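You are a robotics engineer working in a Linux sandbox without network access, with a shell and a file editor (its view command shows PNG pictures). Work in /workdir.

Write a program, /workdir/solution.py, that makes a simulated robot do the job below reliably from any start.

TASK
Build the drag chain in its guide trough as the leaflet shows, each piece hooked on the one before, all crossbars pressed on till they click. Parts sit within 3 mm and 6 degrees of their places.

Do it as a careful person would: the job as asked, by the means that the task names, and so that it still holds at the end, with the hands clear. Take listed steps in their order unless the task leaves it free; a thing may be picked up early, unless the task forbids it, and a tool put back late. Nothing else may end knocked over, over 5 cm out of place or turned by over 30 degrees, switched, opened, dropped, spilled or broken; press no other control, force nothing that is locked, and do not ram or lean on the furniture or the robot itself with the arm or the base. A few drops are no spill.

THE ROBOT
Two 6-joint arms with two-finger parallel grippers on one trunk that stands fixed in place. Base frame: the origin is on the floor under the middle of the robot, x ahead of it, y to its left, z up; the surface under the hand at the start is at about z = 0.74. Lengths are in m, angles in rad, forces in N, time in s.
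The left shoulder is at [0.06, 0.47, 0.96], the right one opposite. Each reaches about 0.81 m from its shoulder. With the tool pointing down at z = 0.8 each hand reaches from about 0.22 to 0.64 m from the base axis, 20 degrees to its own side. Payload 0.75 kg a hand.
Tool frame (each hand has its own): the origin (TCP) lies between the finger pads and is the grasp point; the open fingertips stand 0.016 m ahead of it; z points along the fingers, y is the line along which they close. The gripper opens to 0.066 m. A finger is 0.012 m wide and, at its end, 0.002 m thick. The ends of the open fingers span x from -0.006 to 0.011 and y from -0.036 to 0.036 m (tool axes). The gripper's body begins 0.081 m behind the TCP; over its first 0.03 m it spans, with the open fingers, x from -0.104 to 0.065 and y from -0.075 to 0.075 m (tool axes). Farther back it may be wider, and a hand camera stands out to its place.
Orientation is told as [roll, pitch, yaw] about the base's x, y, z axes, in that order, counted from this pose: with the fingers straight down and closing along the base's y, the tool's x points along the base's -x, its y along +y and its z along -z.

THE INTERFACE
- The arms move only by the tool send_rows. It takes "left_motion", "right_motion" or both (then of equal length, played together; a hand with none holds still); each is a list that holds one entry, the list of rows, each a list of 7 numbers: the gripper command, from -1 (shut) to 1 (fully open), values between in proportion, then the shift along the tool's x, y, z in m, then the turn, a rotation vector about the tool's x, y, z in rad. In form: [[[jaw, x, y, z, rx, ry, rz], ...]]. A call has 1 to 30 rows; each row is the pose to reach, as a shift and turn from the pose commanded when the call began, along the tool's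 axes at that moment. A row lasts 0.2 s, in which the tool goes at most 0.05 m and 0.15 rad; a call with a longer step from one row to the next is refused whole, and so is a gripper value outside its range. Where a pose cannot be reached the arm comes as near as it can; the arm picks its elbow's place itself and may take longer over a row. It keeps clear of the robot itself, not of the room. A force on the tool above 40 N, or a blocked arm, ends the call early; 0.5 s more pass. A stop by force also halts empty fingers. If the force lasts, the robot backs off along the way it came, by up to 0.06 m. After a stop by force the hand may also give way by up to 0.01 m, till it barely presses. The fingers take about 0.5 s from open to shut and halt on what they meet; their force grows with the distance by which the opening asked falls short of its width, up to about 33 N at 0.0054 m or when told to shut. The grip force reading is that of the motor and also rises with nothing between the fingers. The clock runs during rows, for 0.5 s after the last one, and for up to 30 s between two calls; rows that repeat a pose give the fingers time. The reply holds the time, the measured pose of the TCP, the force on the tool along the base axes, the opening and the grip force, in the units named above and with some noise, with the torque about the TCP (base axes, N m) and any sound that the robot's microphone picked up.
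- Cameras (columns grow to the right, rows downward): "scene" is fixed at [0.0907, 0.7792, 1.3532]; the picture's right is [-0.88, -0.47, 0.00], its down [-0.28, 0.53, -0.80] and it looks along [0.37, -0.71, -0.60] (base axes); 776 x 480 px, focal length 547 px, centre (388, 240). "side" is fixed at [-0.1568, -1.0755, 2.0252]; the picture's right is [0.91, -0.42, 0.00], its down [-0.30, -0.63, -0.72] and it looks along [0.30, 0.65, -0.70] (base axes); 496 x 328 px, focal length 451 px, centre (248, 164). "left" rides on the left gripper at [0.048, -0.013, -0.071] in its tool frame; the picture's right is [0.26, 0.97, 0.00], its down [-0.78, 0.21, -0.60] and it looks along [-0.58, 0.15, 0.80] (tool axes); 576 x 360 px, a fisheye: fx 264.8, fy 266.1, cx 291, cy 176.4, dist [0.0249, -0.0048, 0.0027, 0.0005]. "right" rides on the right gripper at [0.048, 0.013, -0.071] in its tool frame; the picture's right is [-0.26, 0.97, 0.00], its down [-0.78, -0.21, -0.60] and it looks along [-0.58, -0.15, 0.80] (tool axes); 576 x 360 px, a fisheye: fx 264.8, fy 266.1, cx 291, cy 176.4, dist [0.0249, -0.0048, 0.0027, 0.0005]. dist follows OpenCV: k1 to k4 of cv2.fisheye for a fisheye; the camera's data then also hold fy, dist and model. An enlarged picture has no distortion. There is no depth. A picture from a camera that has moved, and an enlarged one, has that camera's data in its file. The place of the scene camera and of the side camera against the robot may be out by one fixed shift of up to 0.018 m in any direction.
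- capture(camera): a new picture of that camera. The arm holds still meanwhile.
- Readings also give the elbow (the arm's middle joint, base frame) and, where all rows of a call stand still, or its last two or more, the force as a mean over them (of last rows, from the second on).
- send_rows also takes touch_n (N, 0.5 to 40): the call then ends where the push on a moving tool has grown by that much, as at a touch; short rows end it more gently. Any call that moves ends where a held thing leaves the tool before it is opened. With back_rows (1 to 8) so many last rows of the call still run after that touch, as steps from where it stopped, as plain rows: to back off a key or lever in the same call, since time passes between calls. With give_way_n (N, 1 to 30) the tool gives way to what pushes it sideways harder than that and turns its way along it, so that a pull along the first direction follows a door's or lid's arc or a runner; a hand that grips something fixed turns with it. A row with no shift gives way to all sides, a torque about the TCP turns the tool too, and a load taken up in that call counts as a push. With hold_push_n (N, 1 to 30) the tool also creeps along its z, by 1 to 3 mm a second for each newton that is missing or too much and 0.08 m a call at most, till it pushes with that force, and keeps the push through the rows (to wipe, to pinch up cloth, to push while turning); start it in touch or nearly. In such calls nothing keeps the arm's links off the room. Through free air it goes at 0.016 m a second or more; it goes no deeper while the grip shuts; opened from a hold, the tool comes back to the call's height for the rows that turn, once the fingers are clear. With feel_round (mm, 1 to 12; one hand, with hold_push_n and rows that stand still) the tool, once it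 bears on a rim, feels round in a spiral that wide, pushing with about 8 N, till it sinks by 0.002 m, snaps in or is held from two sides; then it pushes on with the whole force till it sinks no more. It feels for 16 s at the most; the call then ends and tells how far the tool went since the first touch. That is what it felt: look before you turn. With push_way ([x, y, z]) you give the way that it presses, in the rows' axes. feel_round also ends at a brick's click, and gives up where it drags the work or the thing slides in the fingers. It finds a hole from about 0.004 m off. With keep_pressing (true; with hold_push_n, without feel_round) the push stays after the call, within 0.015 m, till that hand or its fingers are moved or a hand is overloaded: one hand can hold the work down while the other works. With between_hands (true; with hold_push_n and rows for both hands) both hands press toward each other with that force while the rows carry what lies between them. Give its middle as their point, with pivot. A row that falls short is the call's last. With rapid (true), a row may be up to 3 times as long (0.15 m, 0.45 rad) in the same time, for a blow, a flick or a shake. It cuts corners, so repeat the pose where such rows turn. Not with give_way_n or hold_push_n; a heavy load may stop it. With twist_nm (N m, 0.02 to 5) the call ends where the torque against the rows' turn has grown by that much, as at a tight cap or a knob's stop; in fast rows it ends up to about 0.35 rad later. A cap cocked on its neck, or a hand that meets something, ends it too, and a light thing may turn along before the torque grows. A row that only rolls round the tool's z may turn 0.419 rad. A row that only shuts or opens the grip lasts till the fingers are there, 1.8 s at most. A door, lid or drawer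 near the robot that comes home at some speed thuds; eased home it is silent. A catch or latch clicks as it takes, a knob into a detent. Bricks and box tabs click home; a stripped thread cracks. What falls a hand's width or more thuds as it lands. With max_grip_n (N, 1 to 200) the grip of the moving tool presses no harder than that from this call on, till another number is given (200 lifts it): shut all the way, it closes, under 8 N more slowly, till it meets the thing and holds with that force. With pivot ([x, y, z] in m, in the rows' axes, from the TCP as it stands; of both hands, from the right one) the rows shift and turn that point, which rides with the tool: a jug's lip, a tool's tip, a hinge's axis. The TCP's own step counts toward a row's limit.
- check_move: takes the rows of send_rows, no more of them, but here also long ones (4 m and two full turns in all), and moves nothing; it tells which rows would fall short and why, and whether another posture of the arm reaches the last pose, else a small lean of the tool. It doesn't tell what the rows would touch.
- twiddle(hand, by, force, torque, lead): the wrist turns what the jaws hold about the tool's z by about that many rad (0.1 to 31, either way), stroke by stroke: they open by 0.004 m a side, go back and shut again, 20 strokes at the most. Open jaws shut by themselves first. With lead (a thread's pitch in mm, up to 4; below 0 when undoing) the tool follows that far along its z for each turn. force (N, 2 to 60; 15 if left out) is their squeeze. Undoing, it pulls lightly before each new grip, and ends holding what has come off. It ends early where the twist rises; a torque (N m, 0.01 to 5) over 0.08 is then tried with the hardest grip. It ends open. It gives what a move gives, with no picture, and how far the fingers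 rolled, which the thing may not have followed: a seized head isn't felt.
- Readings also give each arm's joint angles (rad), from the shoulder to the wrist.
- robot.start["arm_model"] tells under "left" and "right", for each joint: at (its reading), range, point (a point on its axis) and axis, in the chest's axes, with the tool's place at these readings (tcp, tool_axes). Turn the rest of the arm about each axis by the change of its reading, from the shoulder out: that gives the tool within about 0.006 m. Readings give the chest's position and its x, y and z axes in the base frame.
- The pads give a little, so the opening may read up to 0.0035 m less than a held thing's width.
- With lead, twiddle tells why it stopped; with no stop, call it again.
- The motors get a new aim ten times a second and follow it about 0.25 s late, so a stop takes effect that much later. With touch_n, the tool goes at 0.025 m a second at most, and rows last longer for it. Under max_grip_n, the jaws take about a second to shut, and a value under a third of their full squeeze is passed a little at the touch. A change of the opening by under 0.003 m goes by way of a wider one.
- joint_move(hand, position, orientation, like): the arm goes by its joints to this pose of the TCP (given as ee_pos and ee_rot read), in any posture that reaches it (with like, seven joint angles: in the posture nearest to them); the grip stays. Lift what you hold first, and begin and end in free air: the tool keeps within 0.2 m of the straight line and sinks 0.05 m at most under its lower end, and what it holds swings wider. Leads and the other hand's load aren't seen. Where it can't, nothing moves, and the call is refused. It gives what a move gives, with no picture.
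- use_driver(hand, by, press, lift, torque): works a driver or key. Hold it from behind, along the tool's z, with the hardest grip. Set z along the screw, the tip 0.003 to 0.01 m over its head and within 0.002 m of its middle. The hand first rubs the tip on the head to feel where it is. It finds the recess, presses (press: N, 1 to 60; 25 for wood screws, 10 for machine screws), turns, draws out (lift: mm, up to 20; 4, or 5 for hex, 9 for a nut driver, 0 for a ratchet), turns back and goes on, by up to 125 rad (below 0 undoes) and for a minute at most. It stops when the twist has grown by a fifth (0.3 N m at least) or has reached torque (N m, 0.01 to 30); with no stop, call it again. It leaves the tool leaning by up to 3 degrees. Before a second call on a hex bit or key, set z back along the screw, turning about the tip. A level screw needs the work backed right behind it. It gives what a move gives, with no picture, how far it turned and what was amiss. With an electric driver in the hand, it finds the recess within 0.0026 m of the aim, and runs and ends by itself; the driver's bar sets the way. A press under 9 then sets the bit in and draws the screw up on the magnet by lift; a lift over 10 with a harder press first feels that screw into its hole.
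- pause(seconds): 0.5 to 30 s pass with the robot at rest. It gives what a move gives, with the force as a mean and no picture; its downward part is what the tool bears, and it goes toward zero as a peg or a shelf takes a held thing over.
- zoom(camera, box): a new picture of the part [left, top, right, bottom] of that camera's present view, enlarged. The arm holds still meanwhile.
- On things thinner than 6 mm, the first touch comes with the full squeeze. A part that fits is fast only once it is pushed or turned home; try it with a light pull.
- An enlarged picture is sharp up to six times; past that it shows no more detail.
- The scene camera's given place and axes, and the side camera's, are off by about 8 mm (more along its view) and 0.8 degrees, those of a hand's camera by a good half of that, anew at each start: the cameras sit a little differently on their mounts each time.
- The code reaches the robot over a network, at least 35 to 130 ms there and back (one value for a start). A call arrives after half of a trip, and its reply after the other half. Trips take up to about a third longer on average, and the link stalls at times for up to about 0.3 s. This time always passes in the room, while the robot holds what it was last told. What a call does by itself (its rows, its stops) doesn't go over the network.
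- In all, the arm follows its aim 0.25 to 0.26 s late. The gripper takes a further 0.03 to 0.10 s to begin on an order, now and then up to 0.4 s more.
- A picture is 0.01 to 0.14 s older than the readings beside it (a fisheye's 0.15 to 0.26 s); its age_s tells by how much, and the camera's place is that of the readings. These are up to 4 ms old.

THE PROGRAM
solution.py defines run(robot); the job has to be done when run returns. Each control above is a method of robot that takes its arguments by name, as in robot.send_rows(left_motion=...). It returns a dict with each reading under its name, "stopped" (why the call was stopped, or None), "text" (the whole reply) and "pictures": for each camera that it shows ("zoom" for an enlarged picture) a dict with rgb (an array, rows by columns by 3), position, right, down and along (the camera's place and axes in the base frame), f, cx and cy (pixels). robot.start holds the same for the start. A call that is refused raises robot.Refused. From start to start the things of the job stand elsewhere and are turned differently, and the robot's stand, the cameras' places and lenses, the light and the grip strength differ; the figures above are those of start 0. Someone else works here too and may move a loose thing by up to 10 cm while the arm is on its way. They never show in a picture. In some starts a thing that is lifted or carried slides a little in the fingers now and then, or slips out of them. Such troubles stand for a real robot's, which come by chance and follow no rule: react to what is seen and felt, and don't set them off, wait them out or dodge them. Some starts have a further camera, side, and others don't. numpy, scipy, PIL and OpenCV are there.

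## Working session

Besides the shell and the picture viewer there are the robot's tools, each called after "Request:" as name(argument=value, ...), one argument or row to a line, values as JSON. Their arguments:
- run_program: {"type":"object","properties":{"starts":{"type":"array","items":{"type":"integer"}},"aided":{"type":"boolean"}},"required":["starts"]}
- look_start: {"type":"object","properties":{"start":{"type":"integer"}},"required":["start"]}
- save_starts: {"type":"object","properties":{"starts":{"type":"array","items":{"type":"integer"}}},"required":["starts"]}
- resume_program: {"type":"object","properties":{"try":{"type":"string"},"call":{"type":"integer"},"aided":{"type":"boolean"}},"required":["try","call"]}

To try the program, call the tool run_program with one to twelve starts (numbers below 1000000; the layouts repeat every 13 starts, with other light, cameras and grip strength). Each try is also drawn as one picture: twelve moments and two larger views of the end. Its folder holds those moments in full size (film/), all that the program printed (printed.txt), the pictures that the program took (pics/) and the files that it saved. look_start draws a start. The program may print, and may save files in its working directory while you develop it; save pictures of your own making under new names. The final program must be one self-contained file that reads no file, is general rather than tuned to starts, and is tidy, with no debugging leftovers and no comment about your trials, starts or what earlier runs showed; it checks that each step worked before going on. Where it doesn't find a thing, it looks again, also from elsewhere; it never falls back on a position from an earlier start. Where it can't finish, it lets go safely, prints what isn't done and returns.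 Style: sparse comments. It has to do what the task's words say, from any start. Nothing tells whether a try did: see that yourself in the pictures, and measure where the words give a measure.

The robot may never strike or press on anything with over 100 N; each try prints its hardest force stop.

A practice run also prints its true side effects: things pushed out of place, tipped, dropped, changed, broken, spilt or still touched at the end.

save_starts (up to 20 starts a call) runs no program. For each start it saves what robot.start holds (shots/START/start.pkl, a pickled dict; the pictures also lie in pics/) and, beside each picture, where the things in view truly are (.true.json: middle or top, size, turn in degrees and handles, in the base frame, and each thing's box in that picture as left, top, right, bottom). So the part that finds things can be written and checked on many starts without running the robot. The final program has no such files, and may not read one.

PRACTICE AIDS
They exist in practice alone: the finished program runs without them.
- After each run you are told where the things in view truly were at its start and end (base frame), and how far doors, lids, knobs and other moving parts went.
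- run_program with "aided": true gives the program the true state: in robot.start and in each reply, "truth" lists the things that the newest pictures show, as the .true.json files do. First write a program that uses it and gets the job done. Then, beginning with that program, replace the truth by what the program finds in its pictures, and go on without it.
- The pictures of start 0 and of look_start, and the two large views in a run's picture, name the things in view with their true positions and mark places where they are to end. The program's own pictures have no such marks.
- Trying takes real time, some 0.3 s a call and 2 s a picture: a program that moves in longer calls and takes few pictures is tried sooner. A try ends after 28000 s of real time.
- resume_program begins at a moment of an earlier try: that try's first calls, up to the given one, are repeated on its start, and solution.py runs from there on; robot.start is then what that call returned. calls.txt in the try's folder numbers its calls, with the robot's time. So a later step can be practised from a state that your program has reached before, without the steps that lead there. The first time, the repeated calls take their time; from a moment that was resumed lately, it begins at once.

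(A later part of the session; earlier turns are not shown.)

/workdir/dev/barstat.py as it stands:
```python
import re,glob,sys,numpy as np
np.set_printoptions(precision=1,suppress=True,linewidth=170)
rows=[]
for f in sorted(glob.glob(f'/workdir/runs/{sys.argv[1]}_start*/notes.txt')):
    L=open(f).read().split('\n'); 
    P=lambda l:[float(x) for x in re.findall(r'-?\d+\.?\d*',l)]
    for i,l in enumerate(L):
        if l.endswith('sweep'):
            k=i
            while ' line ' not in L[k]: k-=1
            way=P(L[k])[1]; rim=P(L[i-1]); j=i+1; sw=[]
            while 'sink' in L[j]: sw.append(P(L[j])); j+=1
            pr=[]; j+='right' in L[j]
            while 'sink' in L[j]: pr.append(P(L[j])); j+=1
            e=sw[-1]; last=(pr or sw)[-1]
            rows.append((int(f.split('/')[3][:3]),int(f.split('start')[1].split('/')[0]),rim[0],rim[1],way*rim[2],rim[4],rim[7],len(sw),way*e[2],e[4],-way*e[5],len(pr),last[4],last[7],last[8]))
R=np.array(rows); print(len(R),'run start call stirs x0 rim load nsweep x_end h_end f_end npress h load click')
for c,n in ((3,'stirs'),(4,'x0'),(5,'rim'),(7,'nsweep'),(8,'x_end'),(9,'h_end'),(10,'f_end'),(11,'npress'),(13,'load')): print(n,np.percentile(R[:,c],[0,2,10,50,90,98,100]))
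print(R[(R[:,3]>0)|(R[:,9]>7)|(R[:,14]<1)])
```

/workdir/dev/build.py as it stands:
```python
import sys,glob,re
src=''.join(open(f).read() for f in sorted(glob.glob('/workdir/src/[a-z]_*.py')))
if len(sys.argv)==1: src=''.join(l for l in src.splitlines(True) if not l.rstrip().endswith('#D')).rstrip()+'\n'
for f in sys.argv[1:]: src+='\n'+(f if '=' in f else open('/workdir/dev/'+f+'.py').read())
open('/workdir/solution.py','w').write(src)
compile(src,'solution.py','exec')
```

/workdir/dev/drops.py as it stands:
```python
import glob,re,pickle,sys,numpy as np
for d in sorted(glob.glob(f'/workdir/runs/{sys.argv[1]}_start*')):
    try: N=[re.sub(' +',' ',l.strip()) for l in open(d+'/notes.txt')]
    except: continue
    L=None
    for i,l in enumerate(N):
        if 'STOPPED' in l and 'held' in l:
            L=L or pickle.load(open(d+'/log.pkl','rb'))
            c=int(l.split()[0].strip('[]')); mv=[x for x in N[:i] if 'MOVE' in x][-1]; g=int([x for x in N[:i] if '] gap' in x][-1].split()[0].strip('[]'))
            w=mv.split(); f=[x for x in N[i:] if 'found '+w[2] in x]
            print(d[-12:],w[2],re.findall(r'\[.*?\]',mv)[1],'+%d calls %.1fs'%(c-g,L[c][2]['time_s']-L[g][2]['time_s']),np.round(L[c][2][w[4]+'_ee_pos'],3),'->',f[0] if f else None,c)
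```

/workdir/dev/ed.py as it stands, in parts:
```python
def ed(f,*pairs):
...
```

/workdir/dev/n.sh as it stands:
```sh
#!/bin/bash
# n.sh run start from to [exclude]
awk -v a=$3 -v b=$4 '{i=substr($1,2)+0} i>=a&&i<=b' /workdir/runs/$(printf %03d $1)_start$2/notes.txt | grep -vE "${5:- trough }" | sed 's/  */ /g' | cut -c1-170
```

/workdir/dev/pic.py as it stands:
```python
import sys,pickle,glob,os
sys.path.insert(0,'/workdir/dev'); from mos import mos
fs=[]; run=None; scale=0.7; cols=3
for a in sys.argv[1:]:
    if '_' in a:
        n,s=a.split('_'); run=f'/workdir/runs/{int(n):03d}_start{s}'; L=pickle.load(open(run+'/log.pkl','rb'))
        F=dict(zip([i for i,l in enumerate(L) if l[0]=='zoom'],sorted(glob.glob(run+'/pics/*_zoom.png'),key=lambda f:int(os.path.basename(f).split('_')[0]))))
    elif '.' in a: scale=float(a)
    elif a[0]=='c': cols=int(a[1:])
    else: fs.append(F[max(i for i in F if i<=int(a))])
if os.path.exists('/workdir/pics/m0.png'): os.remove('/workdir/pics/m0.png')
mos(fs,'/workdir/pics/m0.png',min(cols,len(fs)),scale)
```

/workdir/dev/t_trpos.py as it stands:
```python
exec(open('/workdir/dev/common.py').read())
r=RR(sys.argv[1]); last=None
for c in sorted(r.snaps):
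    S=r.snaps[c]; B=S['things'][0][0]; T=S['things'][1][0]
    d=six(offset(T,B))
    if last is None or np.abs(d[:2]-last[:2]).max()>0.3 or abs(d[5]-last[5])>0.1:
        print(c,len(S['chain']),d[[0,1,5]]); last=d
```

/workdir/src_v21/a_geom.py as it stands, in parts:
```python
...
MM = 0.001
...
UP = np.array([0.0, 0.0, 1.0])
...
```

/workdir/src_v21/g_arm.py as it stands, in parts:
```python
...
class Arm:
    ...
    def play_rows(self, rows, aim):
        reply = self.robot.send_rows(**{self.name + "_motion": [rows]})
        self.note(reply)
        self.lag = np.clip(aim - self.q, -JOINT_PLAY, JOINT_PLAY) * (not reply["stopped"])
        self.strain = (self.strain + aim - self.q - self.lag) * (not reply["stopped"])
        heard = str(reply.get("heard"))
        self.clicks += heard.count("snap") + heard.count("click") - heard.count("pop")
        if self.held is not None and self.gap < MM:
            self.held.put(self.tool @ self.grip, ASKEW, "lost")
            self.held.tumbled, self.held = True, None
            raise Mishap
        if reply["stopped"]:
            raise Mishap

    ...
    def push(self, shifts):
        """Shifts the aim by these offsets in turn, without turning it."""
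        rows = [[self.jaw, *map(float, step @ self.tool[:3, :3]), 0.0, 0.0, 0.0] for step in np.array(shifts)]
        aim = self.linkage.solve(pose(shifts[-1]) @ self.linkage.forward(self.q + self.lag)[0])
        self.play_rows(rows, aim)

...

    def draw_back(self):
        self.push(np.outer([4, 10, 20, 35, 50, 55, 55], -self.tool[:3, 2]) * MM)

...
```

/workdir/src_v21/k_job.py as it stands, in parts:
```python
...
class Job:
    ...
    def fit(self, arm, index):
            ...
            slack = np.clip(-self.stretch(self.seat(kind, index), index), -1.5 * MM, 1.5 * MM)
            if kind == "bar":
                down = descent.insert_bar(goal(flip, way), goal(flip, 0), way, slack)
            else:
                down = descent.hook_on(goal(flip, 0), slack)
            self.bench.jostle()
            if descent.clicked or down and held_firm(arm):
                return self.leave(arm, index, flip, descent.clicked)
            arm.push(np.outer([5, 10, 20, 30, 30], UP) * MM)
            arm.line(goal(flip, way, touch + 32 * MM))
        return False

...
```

```bash
cd /workdir && python3 dev/pic.py 25_184 212 215 217 219 308 310 0.6; grep -nE "MOVE|LOST link|STOPPED|HEARD|found link|PARKED|refit link" runs/025_start184/notes.txt | sed 's/  */ /g' | cut -d: -f2- | cut -c1-130 | sed -n 18,75p
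```

```text
[198] MOVE link 4 right 3.8 [474.5 -198.5 767.1] [-5 0 17] w56 f[0.0 0.0 180.0] p0 y0 r0
[213] STOPPED stopped in row 5 (right hand): the held thing left the tool; the commanded pose is now the measured one
[281] MOVE link 4 left 6.3 [683.8 379.3 758.0] [-5 0 17] w56 f[0.0 0.0 0.0] p20 y0 r0
[301] PARKED loose [-0.7 -0.8 0.9 0.1 0.1 -0.1]
[308] found link [335.1 -23.1 774.6] 0.48
[310] LOST link [334.9 -23.3 774.1]
[365] HEARD thud
[373] refit link lost 0.68 [296.1 258.8 785.0] [-39.7 290.9 0.4 -8.5 42.0 35.9]
[375] LOST link [299.6 251.7 789.8]
[375] MOVE link 4 left 0.8 [535.6 431.3 767.7] [-5 0 17] w56 f[0.0 0.0 180.0] p10 y0 r0
[461] MOVE link 5 right 13.5 [649.7 -203.7 763.8] [-5 0 17] w56 f[0.0 0.0 180.0] p30 y7 r-14
[483] PARKED loose [0.3 0.8 -0.1 0.6 -0.2 0.3]
[533] refit link lost 0.59 [483.8 234.7 823.8] [153.5 -16.3 44.6 -3.2 145.3 -13.2]
[535] LOST link [483.8 234.7 823.8]
[547] MOVE link 5 left 2.6 [379.3 13.0 767.1] [-5 0 17] w56 f[0.0 0.0 180.0] p20 y0 r0
[901] refit link lost 0.65 [289.9 32.0 781.2] [-162.8 -203.0 -52.8 2.2 -147.6 11.0]
[903] LOST link [287.9 32.0 778.3]
```

View /workdir/pics/m0.png

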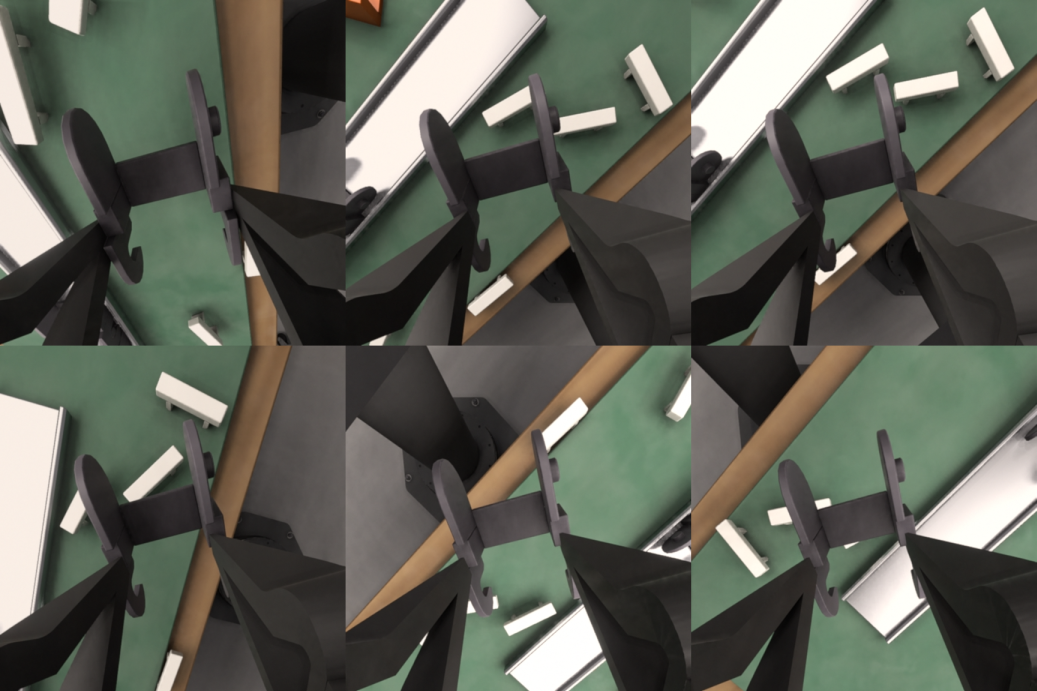

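```bash
cd /workdir && python3 - <<'E'
exec(open('/workdir/dev/ed.py').read())
ed('g_arm.py','''            self.held.tumbled, self.held = True, None
            raise Mishap''','''            self.held.tumbled, self.held = True, None
            self.draw_back()  # Fingers that have shut inside a piece would catch it as they open.
            raise Mishap''')
E
python3 dev/t_trpos.py 25_188; grep -E "MOVE|PRESS|STRETCH|nudge" runs/025_start188/notes.txt | sed 's/  */ /g' | cut -c1-60
```

```text
35 0 [-0.7  -0.65  0.07]
58 0 [-0.46 -0.34  0.02]
89 1 [-0.24 -0.    0.02]
128 2 [0.07 0.36 0.05]
174 2 [ 0.08  0.68 -0.04]
198 3 [-0.17  0.65 -0.14]
231 4 [ 0.16  0.25 -0.15]
252 5 [ 0.61  0.05 -0.14]
278 5 [ 0.27  0.03 -0.08]
308 5 [ 0.25  0.45 -0.19]
314 6 [ 0.62  0.41 -0.25]
341 6 [ 0.3   0.25 -0.2 ]
369 7 [ 0.92  0.09 -0.05]
371 7 [ 1.26  0.03 -0.07]
404 8 [ 1.26  0.59 -0.02]
433 8 [1.04 0.89 0.08]
440 9 [1.04 1.55 0.02]
472 10 [1.06 1.24 0.1 ]
518 11 [2.02 1.16 0.13]
537 12 [2.57 1.02 0.19]
539 12 [2.06 0.84 0.16]
547 12 [1.71 0.81 0.1 ]
590 13 [1.59 1.24 0.1 ]
640 14 [1.73 0.49 0.11]
643 14 [1.28 0.75 0.07]
[33] MOVE anchor 0 left 9.5 [538.0 -23.8 768.4] [-36 0 17] w
[58] MOVE anchor 0 left 0.0 [507.3 153.3 768.4] [-19 0 17] w
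[87] MOVE link 1 left 1.1 [306.6 152.5 766.4] [-5 0 17] w56 
[125] MOVE link 2 right 0.3 [302.0 -459.1 764.5] [-5 0 17] w
[177] MOVE link 3 right 0.4 [588.7 -441.4 766.5] [-5 0 17] w
[216] MOVE link 4 right 0.3 [283.8 -290.0 766.2] [-5 0 17] w
[249] MOVE link 5 left 3.2 [431.3 199.9 767.5] [-5 0 17] w56
[273] MOVE link 5 right 0.0 [308.4 -49.5 767.3] [-5 0 17] w5
[278] MOVE link 5 right 2.0 [342.0 -138.6 766.9] [-5 0 17] w
[311] MOVE link 6 left 3.4 [563.9 232.0 768.2] [-5 0 17] w56
[330] MOVE link 6 right 0.0 [307.5 -52.1 767.5] [-5 0 17] w5
[365] MOVE end 7 right 1.1 [563.5 -120.4 768.5] [ 4 0 17] w5
[401] MOVE bar 1 left 0.7 [427.0 280.5 756.2] [ 0 0 13] w13 
[436] MOVE bar 2 right 0.3 [511.2 -366.2 761.2] [ 0 0 13] w1
[468] MOVE bar 3 right 0.0 [320.9 -1.7 761.5] [ 0 0 13] w13 
[502] MOVE bar 4 right 0.5 [371.0 -469.2 760.6] [ 0 0 13] w1
[535] MOVE bar 5 right 4.0 [379.0 -235.5 761.2] [0.0 0.0 14.
[552] MOVE bar 5 right 0.0 [345.6 -57.8 761.7] [ 0 0 13] w13
[584] MOVE bar 6 left 4.9 [506.9 63.9 761.6] [-1.0 0.0 15.0]
[605] MOVE bar 6 right 0.0 [332.3 -6.1 761.7] [ 0 0 13] w13 
[647] STRETCH [0.2 0.0 -0.1 -0.5 -0.7 -0.7 -1.2 -0.9]
```

```bash
cd /workdir && bash dev/n.sh 25 188 345 365 | cut -c1-110; bash dev/n.sh 25 188 482 502 | cut -c1-110
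```

```text
[345] load 0.65 [-0.0 0.0 0.0 0.0 -0.1 -0.0] 0.0553
[345] line 0 [1.2 1.1 -12.1 0.0 -0.4 0.0]
[345] sink 0 [1.1 -1.4 45.1] [0.0 0.0 0.0] 0
[346] sink 0 [1.1 -2.1 39.8] [0.5 -0.8 0.2] 0
[347] sink 0 [1.4 -2.6 35.3] [1.5 -3.0 -0.6] 0
[348] sink 0 [0.8 -1.7 29.8] [1.5 -1.7 0.0] 0
[349] sink 0 [-0.7 -1.3 26.1] [1.2 -3.8 -0.2] 0
[350] sink 0 [-1.1 -0.8 22.6] [1.6 -4.1 2.4] 0
[351] sink 0 [-0.9 -0.4 19.9] [3.5 -5.2 3.3] 0
[352] sink 1 [-0.6 -0.1 14.3] [1.0 -3.4 -0.4] 0
[353] sink 1 [-0.9 -0.1 13.0] [1.1 -4.8 1.4] 0
[354] sink 1 [-1.1 -0.2 9.4] [2.4 -5.8 3.8] 0
[355] sink 1 [-1.5 -0.6 8.5] [2.6 -7.4 7.8] 0
[356] sink 2 [-1.5 -0.7 8.2] [1.8 -6.5 8.1] 0
[357] sink 3 [-1.4 -0.8 7.7] [1.8 -7.3 9.6] 0
[358] sink 4 [1.0 -1.2 3.3] [-0.4 -3.9 -0.5] 0
[359] sink 4 [0.5 -0.7 2.6] [-0.4 -5.7 0.6] 0
[360] sink 4 [-0.0 -0.8 1.8] [3.8 -9.3 9.3] 0
[361] relaxed [-0.4 -1.1 2.3] [0.9 -0.1 -0.4]
[362] load 0.59 [-0.0 0.1 -0.0 -0.1 0.1 0.0] 0.0553
[362] firm link [-0.0 0.1 -0.0 -0.1 0.1 0.0]
[364] release link fitted [0.1 -0.2 -0.1] [-1.3 -3.4 -44.3]
[365] FITTED link 6 [-0.0 0.2 1.0 0.2 0.6 -0.2] [298.3 1.1 1.0] 0
[365] MOVE end 7 right 1.1 [563.5 -120.4 768.5] [ 4 0 17] w56 f[0.0 0.0 0.0] p20 y0 r0
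[482] load 0.63 [0.1 -0.0 -0.1 0.4 -0.1 -0.2] 0.0125
[484] load 0.65 [-0.1 0.0 -0.1 0.1 -0.1 -0.0] 0.0125
[484] line 1 [-0.3 -0.1 -12.9 -0.0 -0.1 -0.0]
[484] sink 0 [-0.1 0.3 33.9] [0.0 0.0 0.0] 0
[485] sink 0 [-1.4 -0.7 31.1] [-0.2 -0.7 -1.0] 0
[486] sink 0 [-1.9 -1.2 25.0] [0.6 -0.5 0.0] 0
[487] sink 0 [-1.8 -1.5 19.4] [1.9 -2.4 0.0] 0
[488] sink 0 [-2.9 -2.0 15.2] [1.2 -0.6 0.6] 0
[489] sink 0 [-3.7 -1.3 10.2] [2.3 -1.9 -0.1] 0
[490] sink 0 [-4.4 -0.5 9.0] [2.3 -1.7 0.2] 0
[491] sink 0 [-4.8 -0.1 8.5] [3.1 -3.4 3.7] 0
[491] sweep
[491] sink 0 [-4.8 -0.1 8.5] [3.1 -3.4 3.7] 0
[492] sink 0 [-5.6 0.3 8.5] [1.8 -3.1 4.4] 0
[493] sink 0 [-5.9 0.4 8.3] [1.5 -2.2 10.9] 0
[494] sink 0 [-5.7 0.2 8.3] [-0.5 -0.1 9.0] 0
[495] sink 0 [-4.6 0.3 8.0] [-2.9 2.2 8.5] 0
[496] sink 0 [-2.7 -0.1 7.5] [-2.8 1.8 5.8] 0
[497] sink 0 [-0.5 -1.5 3.8] [-6.8 2.9 3.7] 0
[497] right
[498] sink 0 [0.7 -2.0 2.4] [-0.9 -1.4 4.3] 1
[499] relaxed [0.5 -1.9 2.4] [-2.7 2.8 2.9]
[501] release bar fitted [-2.0 0.6 2.6] [-5.0 3.9 -43.1]
[502] FITTED bar 3 [0.3 0.1 1.8 0.4 0.0 -0.4] [151.1 -0.5 16.8] 3
[502] MOVE bar 4 right 0.5 [371.0 -469.2 760.6] [ 0 0 13] w13 f[0.0 0.0 90.0] p10 y0 r0
```

```bash
cd /workdir && python3 - <<'E'
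exec(open('/workdir/dev/ed.py').read())
ed('g_arm.py','self.draw_back()  # Fingers','self.rise()  # Fingers',
'''    def draw_back(self):''','''    def rise(self):
        self.push(np.outer([5, 10, 20, 30, 40, 40], UP) * MM)

    def draw_back(self):''')
ed('k_job.py','arm.push(np.outer([5, 10, 20, 30, 30], UP) * MM)','arm.rise()')
E
python3 dev/odd.py 25 2>&1 | cut -c1-150 | grep -v "^184" | awk '/184/{s=1} /185/{s=0} !s' | head -70; python3 dev/barstat.py '02[45]' | tail -8 | cut -c1-200
```

```text
182 moves18 0.82 0.86 0.6 33:refit 198:slid(8,-3,21°) 207:stirs5x1 209:LOST-bar 209:LOST-bar 238:SEARCH 276:LOST-bar 304:SEARCH 415:slid(-1,0,9°) 501:
183 moves18 0.91 0.92 0.43 33:LOST-bar 199:LOST-link 194link:FAILED 297:slid(14,-14,26°) 309:stirs3x1 346:stirs4x1 359:load0.41 394:slid(-3,-4,-11°) 3
185 moves19 0.92 0.92 0.66 44:DROP 44:SEARCH 33anchor:FAILED 421:refit 439:HEARD-pop 443:PRESS 495:refit 539:slid(-1,-0,-9°) 541:slid(2,-2,7°) 560:ref
186 moves17 0.88 0.93 0.64 54:LOST-bar 54:LOST-bar 54:SEARCH 561:doubt-bar1 591:doubt-bar1 S3.0 611:doubt-bar1 S0.9 cpu357
187 moves18 0.87 0.86 0.62 33:LOST-bar 341:refit 603:refit S2.2 S1.2 cpu361
188 moves20 0.93 0.93 0.54 177:stirs5x2 249:stirs3x1 278:LOST-link 273link:FAILED 365:stirs4x1 413:slid(0,-5,-9°) 432:HEARD-pop S-1.2 cpu359
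189 moves15 0.78 0.91 0.68 S2.4 S1.1 cpu357
190 moves19 0.84 0.93 0.65 33:refit 33:refit 57:LOST-bar 201:DROP 201:HEARD-thud 201:SEARCH 187link:FAILED 495:refit S2.9 S1.5 cpu357
192 moves22 0.83 0.9 0.71 33:refit 47:DROP SEARCH*16 87:RUMMAGE 89:RUMMAGE 89:refit 236:DROP 236:SEARCH 222link:FAILED 306:doubt-link1 308:LOST-bar 33
[[ 24.  173.  438.    1.   -4.4   8.    5.6   4.   -0.1   4.5   5.9   1.    2.7   4.7   1. ]
 [ 25.  182.  459.    1.   -2.6   4.5   4.1   2.   -3.1   1.7   2.7   1.    0.4   2.5   1. ]
 [ 25.  183.  447.    3.   -3.7   8.6   5.7   5.   -0.3   3.8   2.6   1.    1.5   6.2   1. ]
 [ 25.  186.  412.    1.   -4.4   8.    8.1   5.    0.5   4.8   7.    1.    3.    1.9   1. ]
 [ 25.  186.  475.    0.   -5.9  11.8   2.8   7.    1.6   8.5   6.9   4.    2.9  11.7   1. ]
 [ 25.  188.  425.    2.   -5.3  11.8   5.7   6.    1.4   7.8  10.5   1.    4.9   6.1   1. ]
 [ 25.  189.  346.    1.   -2.5   8.4   2.8   2.   -1.9   4.5   5.2   1.    3.3   2.9   1. ]
 [ 25.  189.  443.    1.   -5.3   9.4   4.4   6.    4.2   7.9   4.7   1.    3.4   2.2   1. ]]
```

```bash
cd /workdir && bash dev/n.sh 25 185 428 446 | cut -c1-100; echo; bash dev/n.sh 25 188 424 436 | cut -c1-100
```

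```text
[428] sink 0 [4.6 1.0 16.3] [3.0 3.3 1.1] 0
[429] sink 0 [4.7 1.0 11.8] [3.1 3.9 0.5] 0
[430] sink 0 [3.9 -0.1 9.1] [2.5 4.0 1.2] 0
[431] sink 0 [4.3 0.0 8.2] [3.3 3.0 1.2] 0
[432] sink 0 [4.9 0.3 7.5] [2.2 3.0 4.9] 0
[432] sweep
[432] sink 0 [4.9 0.3 7.5] [2.2 3.0 4.9] 0
[433] sink 0 [5.0 0.5 7.3] [2.4 3.9 7.9] 0
[434] sink 0 [4.7 0.6 7.0] [3.9 4.9 11.1] 0
[435] sink 0 [3.1 0.0 7.0] [4.5 6.7 8.9] 0
[436] sink 0 [0.6 -0.8 6.1] [5.5 6.5 6.2] 0
[437] sink 0 [-1.2 -1.2 3.4] [7.9 8.9 3.6] 0
[437] right
[438] sink 0 [-1.7 -0.5 0.7] [2.7 2.9 7.0] 1
[439] HEARD pop
[439] relaxed [1.6 1.8 5.3] [-2.0 -2.0 -0.8]
[440] load 0.73 [0.2 -0.1 -0.6 -0.0 0.4 0.3] 0.0128
[440] firm bar [0.2 -0.1 -0.6 -0.0 0.4 0.3]
[442] release bar fitted [0.2 0.4 -0.3] [-3.4 -4.0 -41.2]
[443] FITTED bar 2 [-0.2 0.0 3.5 0.6 -0.9 0.3] [100.5 0.6 18.5] 1
[443] PRESS 2 1

[424] sink 1 [8.5 1.2 13.4] [1.9 0.1 6.6] 0
[425] sink 2 [5.3 1.2 11.8] [3.1 0.9 5.7] 0
[425] sweep
[425] sink 2 [5.3 1.2 11.8] [3.1 0.9 5.7] 0
[426] sink 2 [3.3 0.4 11.7] [4.7 1.7 5.4] 0
[427] sink 2 [2.3 0.3 11.7] [4.7 1.8 5.2] 0
[428] sink 2 [0.3 -0.1 11.4] [6.1 3.4 4.5] 0
[429] sink 2 [-0.3 0.1 11.3] [4.9 2.1 6.4] 0
[430] sink 2 [-1.4 -0.9 7.8] [10.5 5.6 0.2] 0
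[430] right
[431] sink 2 [-1.6 0.1 4.9] [0.7 -0.0 6.1] 1
[432] HEARD pop
[432] relaxed [-1.5 -0.4 4.8] [0.2 -0.3 -1.3]
[433] load 0.72 [-0.8 0.5 1.4 0.2 -0.1 -0.6] 0.0123
[433] firm bar [-0.8 0.5 1.4 0.2 -0.1 -0.6]
[435] release bar fitted [0.0 -0.2 -0.2] [-7.1 -0.3 -43.5]
[436] FITTED bar 1 [0.2 0.5 0.4 0.8 -0.0 0.7] [49.6 0.1 15.4] 1
[436] MOVE bar 2 right 0.3 [511.2 -366.2 761.2] [ 0 0 13] w13 f[0.0 0.0 90.0] p-10 y0 r0
```

```bash
cd /workdir && cat > dev/t_relax.py <<'E'
import glob,re,sys,numpy as np
np.set_printoptions(precision=1,suppress=True,linewidth=150)
R={'bar':[],'piece':[]}
for f in sorted(glob.glob(f'/workdir/runs/{sys.argv[1]}_*/notes.txt')):
    last=None;cur=None
    for l in open(f):
        v=[np.array(x.split(),float) for x in re.findall(r'\[([-\d. ]+)\]',l)]
        if ' sink ' in l: last=v
        if 'relaxed' in l: cur=np.r_[v[1]-last[1],last[2][2],v[2][2]]
        if 'release' in l and 'fitted' in l and cur is not None:
            R['bar' if ' bar ' in l else 'piece'].append(np.r_[cur,v[1]]); cur=None
for k,v in R.items():
    v=np.array(v); print(k,len(v),'dx dy dz f_before f_after release(xyz)'); print(np.percentile(v,[0,5,25,50,75,95,100],axis=0))
E
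python3 dev/t_relax.py '02[45]'; grep -c "HEARD pop" runs/02[345]_*/notes.txt | grep -v ":0"
```

```text
bar 78 dx dy dz f_before f_after release(xyz)
[[-1.4 -0.5 -0.6 -0.6 -2.7 -3.5 -2.7 -0.7]
 [-0.8 -0.1 -0.3  0.5 -2.  -1.8 -1.3 -0.2]
 [-0.2  0.  -0.1  2.  -0.8 -0.5 -0.4  0. ]
 [ 0.1  0.2  0.   3.1  0.3  0.  -0.1  0.1]
 [ 0.3  0.5  0.2  4.9  2.6  0.3  0.1  0.8]
 [ 0.9  0.9  0.9  9.4  7.5  1.5  1.   2.6]
 [ 3.3  2.3  4.6 13.  11.1  3.   1.6  4.4]]
piece 110 dx dy dz f_before f_after release(xyz)
[[-1.4 -0.7 -0.6  3.6 -1.7 -5.6 -4.4 -1.7]
 [-0.3 -0.4 -0.2  3.8 -0.9 -2.9 -1.5 -0.5]
 [-0.1 -0.2  0.   4.8  0.2 -0.4 -0.3 -0.1]
 [ 0.  -0.1  0.1  6.4  1.8  0.  -0.   0. ]
 [ 0.1  0.   0.2  8.3  3.5  0.3  0.4  0.3]
 [ 0.3  0.3  0.5 10.7  6.6  1.1  1.9  2.8]
 [ 1.2  1.3  1.6 12.4  7.9  2.3  3.5  4. ]]
runs/023_start178/notes.txt:1
runs/023_start181/notes.txt:2
runs/025_start183/notes.txt:1
runs/025_start185/notes.txt:1
runs/025_start188/notes.txt:1
runs/025_start192/notes.txt:1
```

```bash
cd /workdir && for s in 183 192; do grep -B7 -A8 "HEARD pop" runs/025_start$s/notes.txt | grep -v trough | sed 's/  */ /g' | cut -c1-90; echo; done; python3 - <<'E'
import pickle
L=pickle.load(open('/workdir/runs/025_start188/log.pkl','rb'))
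for i in range(429,437): print(i,L[i][0],L[i][2].get('heard'),L[i][2].get('left_finger_gap'))
E
```

```text
[448] sink 3 [3.9 -1.0 8.6] [-1.5 -2.7 4.8] 0
[449] sink 3 [4.3 -0.4 8.5] [0.2 -1.5 6.6] 0
[450] sink 3 [3.4 0.4 6.8] [2.1 1.9 8.9] 0
[451] sink 3 [0.3 -1.3 3.8] [2.6 2.0 1.7] 0
[451] right
[452] sink 3 [-2.0 -0.8 1.5] [-1.1 -3.2 6.2] 1
[453] relaxed [-1.0 -0.1 1.5] [-0.1 -0.3 1.9]
[454] HEARD pop
[455] release bar fitted [2.1 -1.3 1.7] [3.7 2.9 -42.8]
[456] FITTED bar 2 [-0.1 0.3 0.4 0.3 0.5 0.2] [99.6 -0.2 15.4] 1
[456] PRESS 2 1
[460] sink 0 [-0.0 -0.5 19.5] [0.0 0.0 0.0] 0
[461] sink 0 [-0.7 -1.2 15.6] [-1.7 -1.8 -0.1] 0
[462] sink 0 [0.0 -0.6 12.6] [0.0 -1.7 0.2] 0
[463] sink 0 [-0.5 -1.1 8.5] [-0.7 -1.8 -0.2] 0
[464] sink 0 [-0.0 -0.4 5.9] [-1.0 -1.4 0.9] 0

[584] right
[585] sink 0 [-2.2 -0.0 3.6] [2.6 3.4 2.3] 0
[586] sink 0 [-1.9 0.3 2.8] [3.2 3.2 2.7] 0
[587] sink 0 [-1.4 0.5 1.9] [0.3 2.0 5.0] 0
[588] sink 0 [-0.8 0.8 1.3] [-2.6 -0.1 8.8] 0
[589] sink 0 [-0.0 1.7 1.4] [-5.7 -3.1 13.0] 1
[590] relaxed [0.2 1.8 1.4] [2.7 2.4 2.3]
[591] HEARD pop
[592] release bar fitted [-0.1 -0.2 0.1] [-5.1 0.5 -43.6]
[593] FITTED bar 4 [0.0 -0.0 0.6 -0.5 0.2 0.3] [199.6 -0.2 15.6] 3
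[593] PRESS 4 3
[597] sink 0 [0.3 0.1 18.8] [0.0 0.0 0.0] 0
[598] sink 0 [0.0 0.3 18.0] [-1.7 -0.5 0.5] 0
[599] sink 0 [-0.1 1.3 16.7] [0.2 0.5 0.6] 0
[600] sink 0 [-0.8 0.7 14.4] [-0.9 0.9 -1.3] 0
[601] sink 0 [-1.6 0.6 10.4] [0.5 -0.4 0.4] 0

429 send_rows None 0.0124
430 send_rows None 0.0124
431 send_rows snap 0.0123
432 send_rows pop 0.0123
433 zoom None None
434 send_rows snap 0.0356
435 send_rows None 0.0356
436 zoom None None
```

```bash
cd /workdir && python3 - <<'E'
import pickle,glob,collections
C=collections.Counter()
for f in sorted(glob.glob('/workdir/runs/0*/log.pkl')):
    try: L=pickle.load(open(f,'rb'))
    except Exception as e: continue
    for i,l in enumerate(L):
        h=l[2].get('heard')
        if h: C[str(h)]+=1
print(C)
E
```

```text
Counter({'snap': 386, 'pop': 26, 'thud': 7, 'pop, pop': 1})
```

```bash
cd /workdir && python3 dev/drops.py '02[0-9]' | cut -c1-170 | tail -32
```

```text
022_start161 end [605.1 -110.4 767.9] +1 calls 2.1s [ 0.601 -0.123  0.824] -> [328] found end [605.2 -104.1 767.7] 0.72 326
022_start161 bar [455.3 -472.4 749.1] +4 calls 9.3s [ 0.49  -0.341  0.83 ] -> [731] found bar [409.1 -376.8 760.6] 0.69 726
022_start163 bar [363.1 235.7 761.0] +3 calls 4.1s [0.38  0.222 0.87 ] -> [309] found bar [381.1 231.0 756.6] 0.73 307
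022_start163 bar [352.6 -21.8 763.0] +3 calls 5.0s [ 0.382 -0.007  0.874] -> [453] found bar [396.8 -22.7 756.6] 0.63 450
023_start172 link [429.7 -282.4 767.4] +3 calls 5.3s [ 0.452 -0.237  0.877] -> [225] found link [453.3 -251.3 767.1] 0.59 223
023_start178 link [328.6 -211.1 767.1] +1 calls 2.7s [ 0.326 -0.219  0.825] -> [207] found link [303.1 -180.1 764.8] 0.69 203
023_start178 link [303.1 -180.1 764.8] +1 calls 2.6s [ 0.302 -0.169  0.824] -> [220] found link [300.9 -157.8 763.6] 0.67 218
023_start178 bar [304.0 173.8 756.0] +3 calls 6.1s [0.406 0.098 0.863] -> [448] found bar [408.4 39.4 756.5] 0.57 446
024_start178 anchor [582.3 100.0 768.3] +1 calls 2.6s [0.575 0.109 0.817] -> [44] found anchor [572.3 110.9 767.1] 0.67 42
025_start184 anchor [633.4 201.3 767.6] +3 calls 4.0s [0.564 0.165 0.881] -> [46] found anchor [606.1 244.8 767.3] 0.63 44
025_start184 link [474.5 -198.5 767.1] +5 calls 8.3s [ 0.353 -0.004  0.795] -> [308] found link [335.1 -23.1 774.6] 0.48 213
025_start185 anchor [608.6 96.4 769.0] +3 calls 4.2s [0.59  0.154 0.888] -> [46] found anchor [608.9 82.7 767.4] 0.65 44
025_start190 link [521.0 -449.5 766.9] +3 calls 4.6s [ 0.538 -0.394  0.878] -> [203] found link [529.3 -435.1 766.9] 0.68 201
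025_start192 anchor [594.9 210.3 768.3] +3 calls 7.1s [0.486 0.218 0.837] -> None 47
025_start192 link [482.1 -366.5 765.5] +3 calls 4.0s [ 0.492 -0.325  0.877] -> [238] found link [510.1 -380.3 762.8] 0.66 236
```

```bash
cd /workdir && python3 dev/build.py hook && cp -r src src_v22
```

```text
(no output)
```

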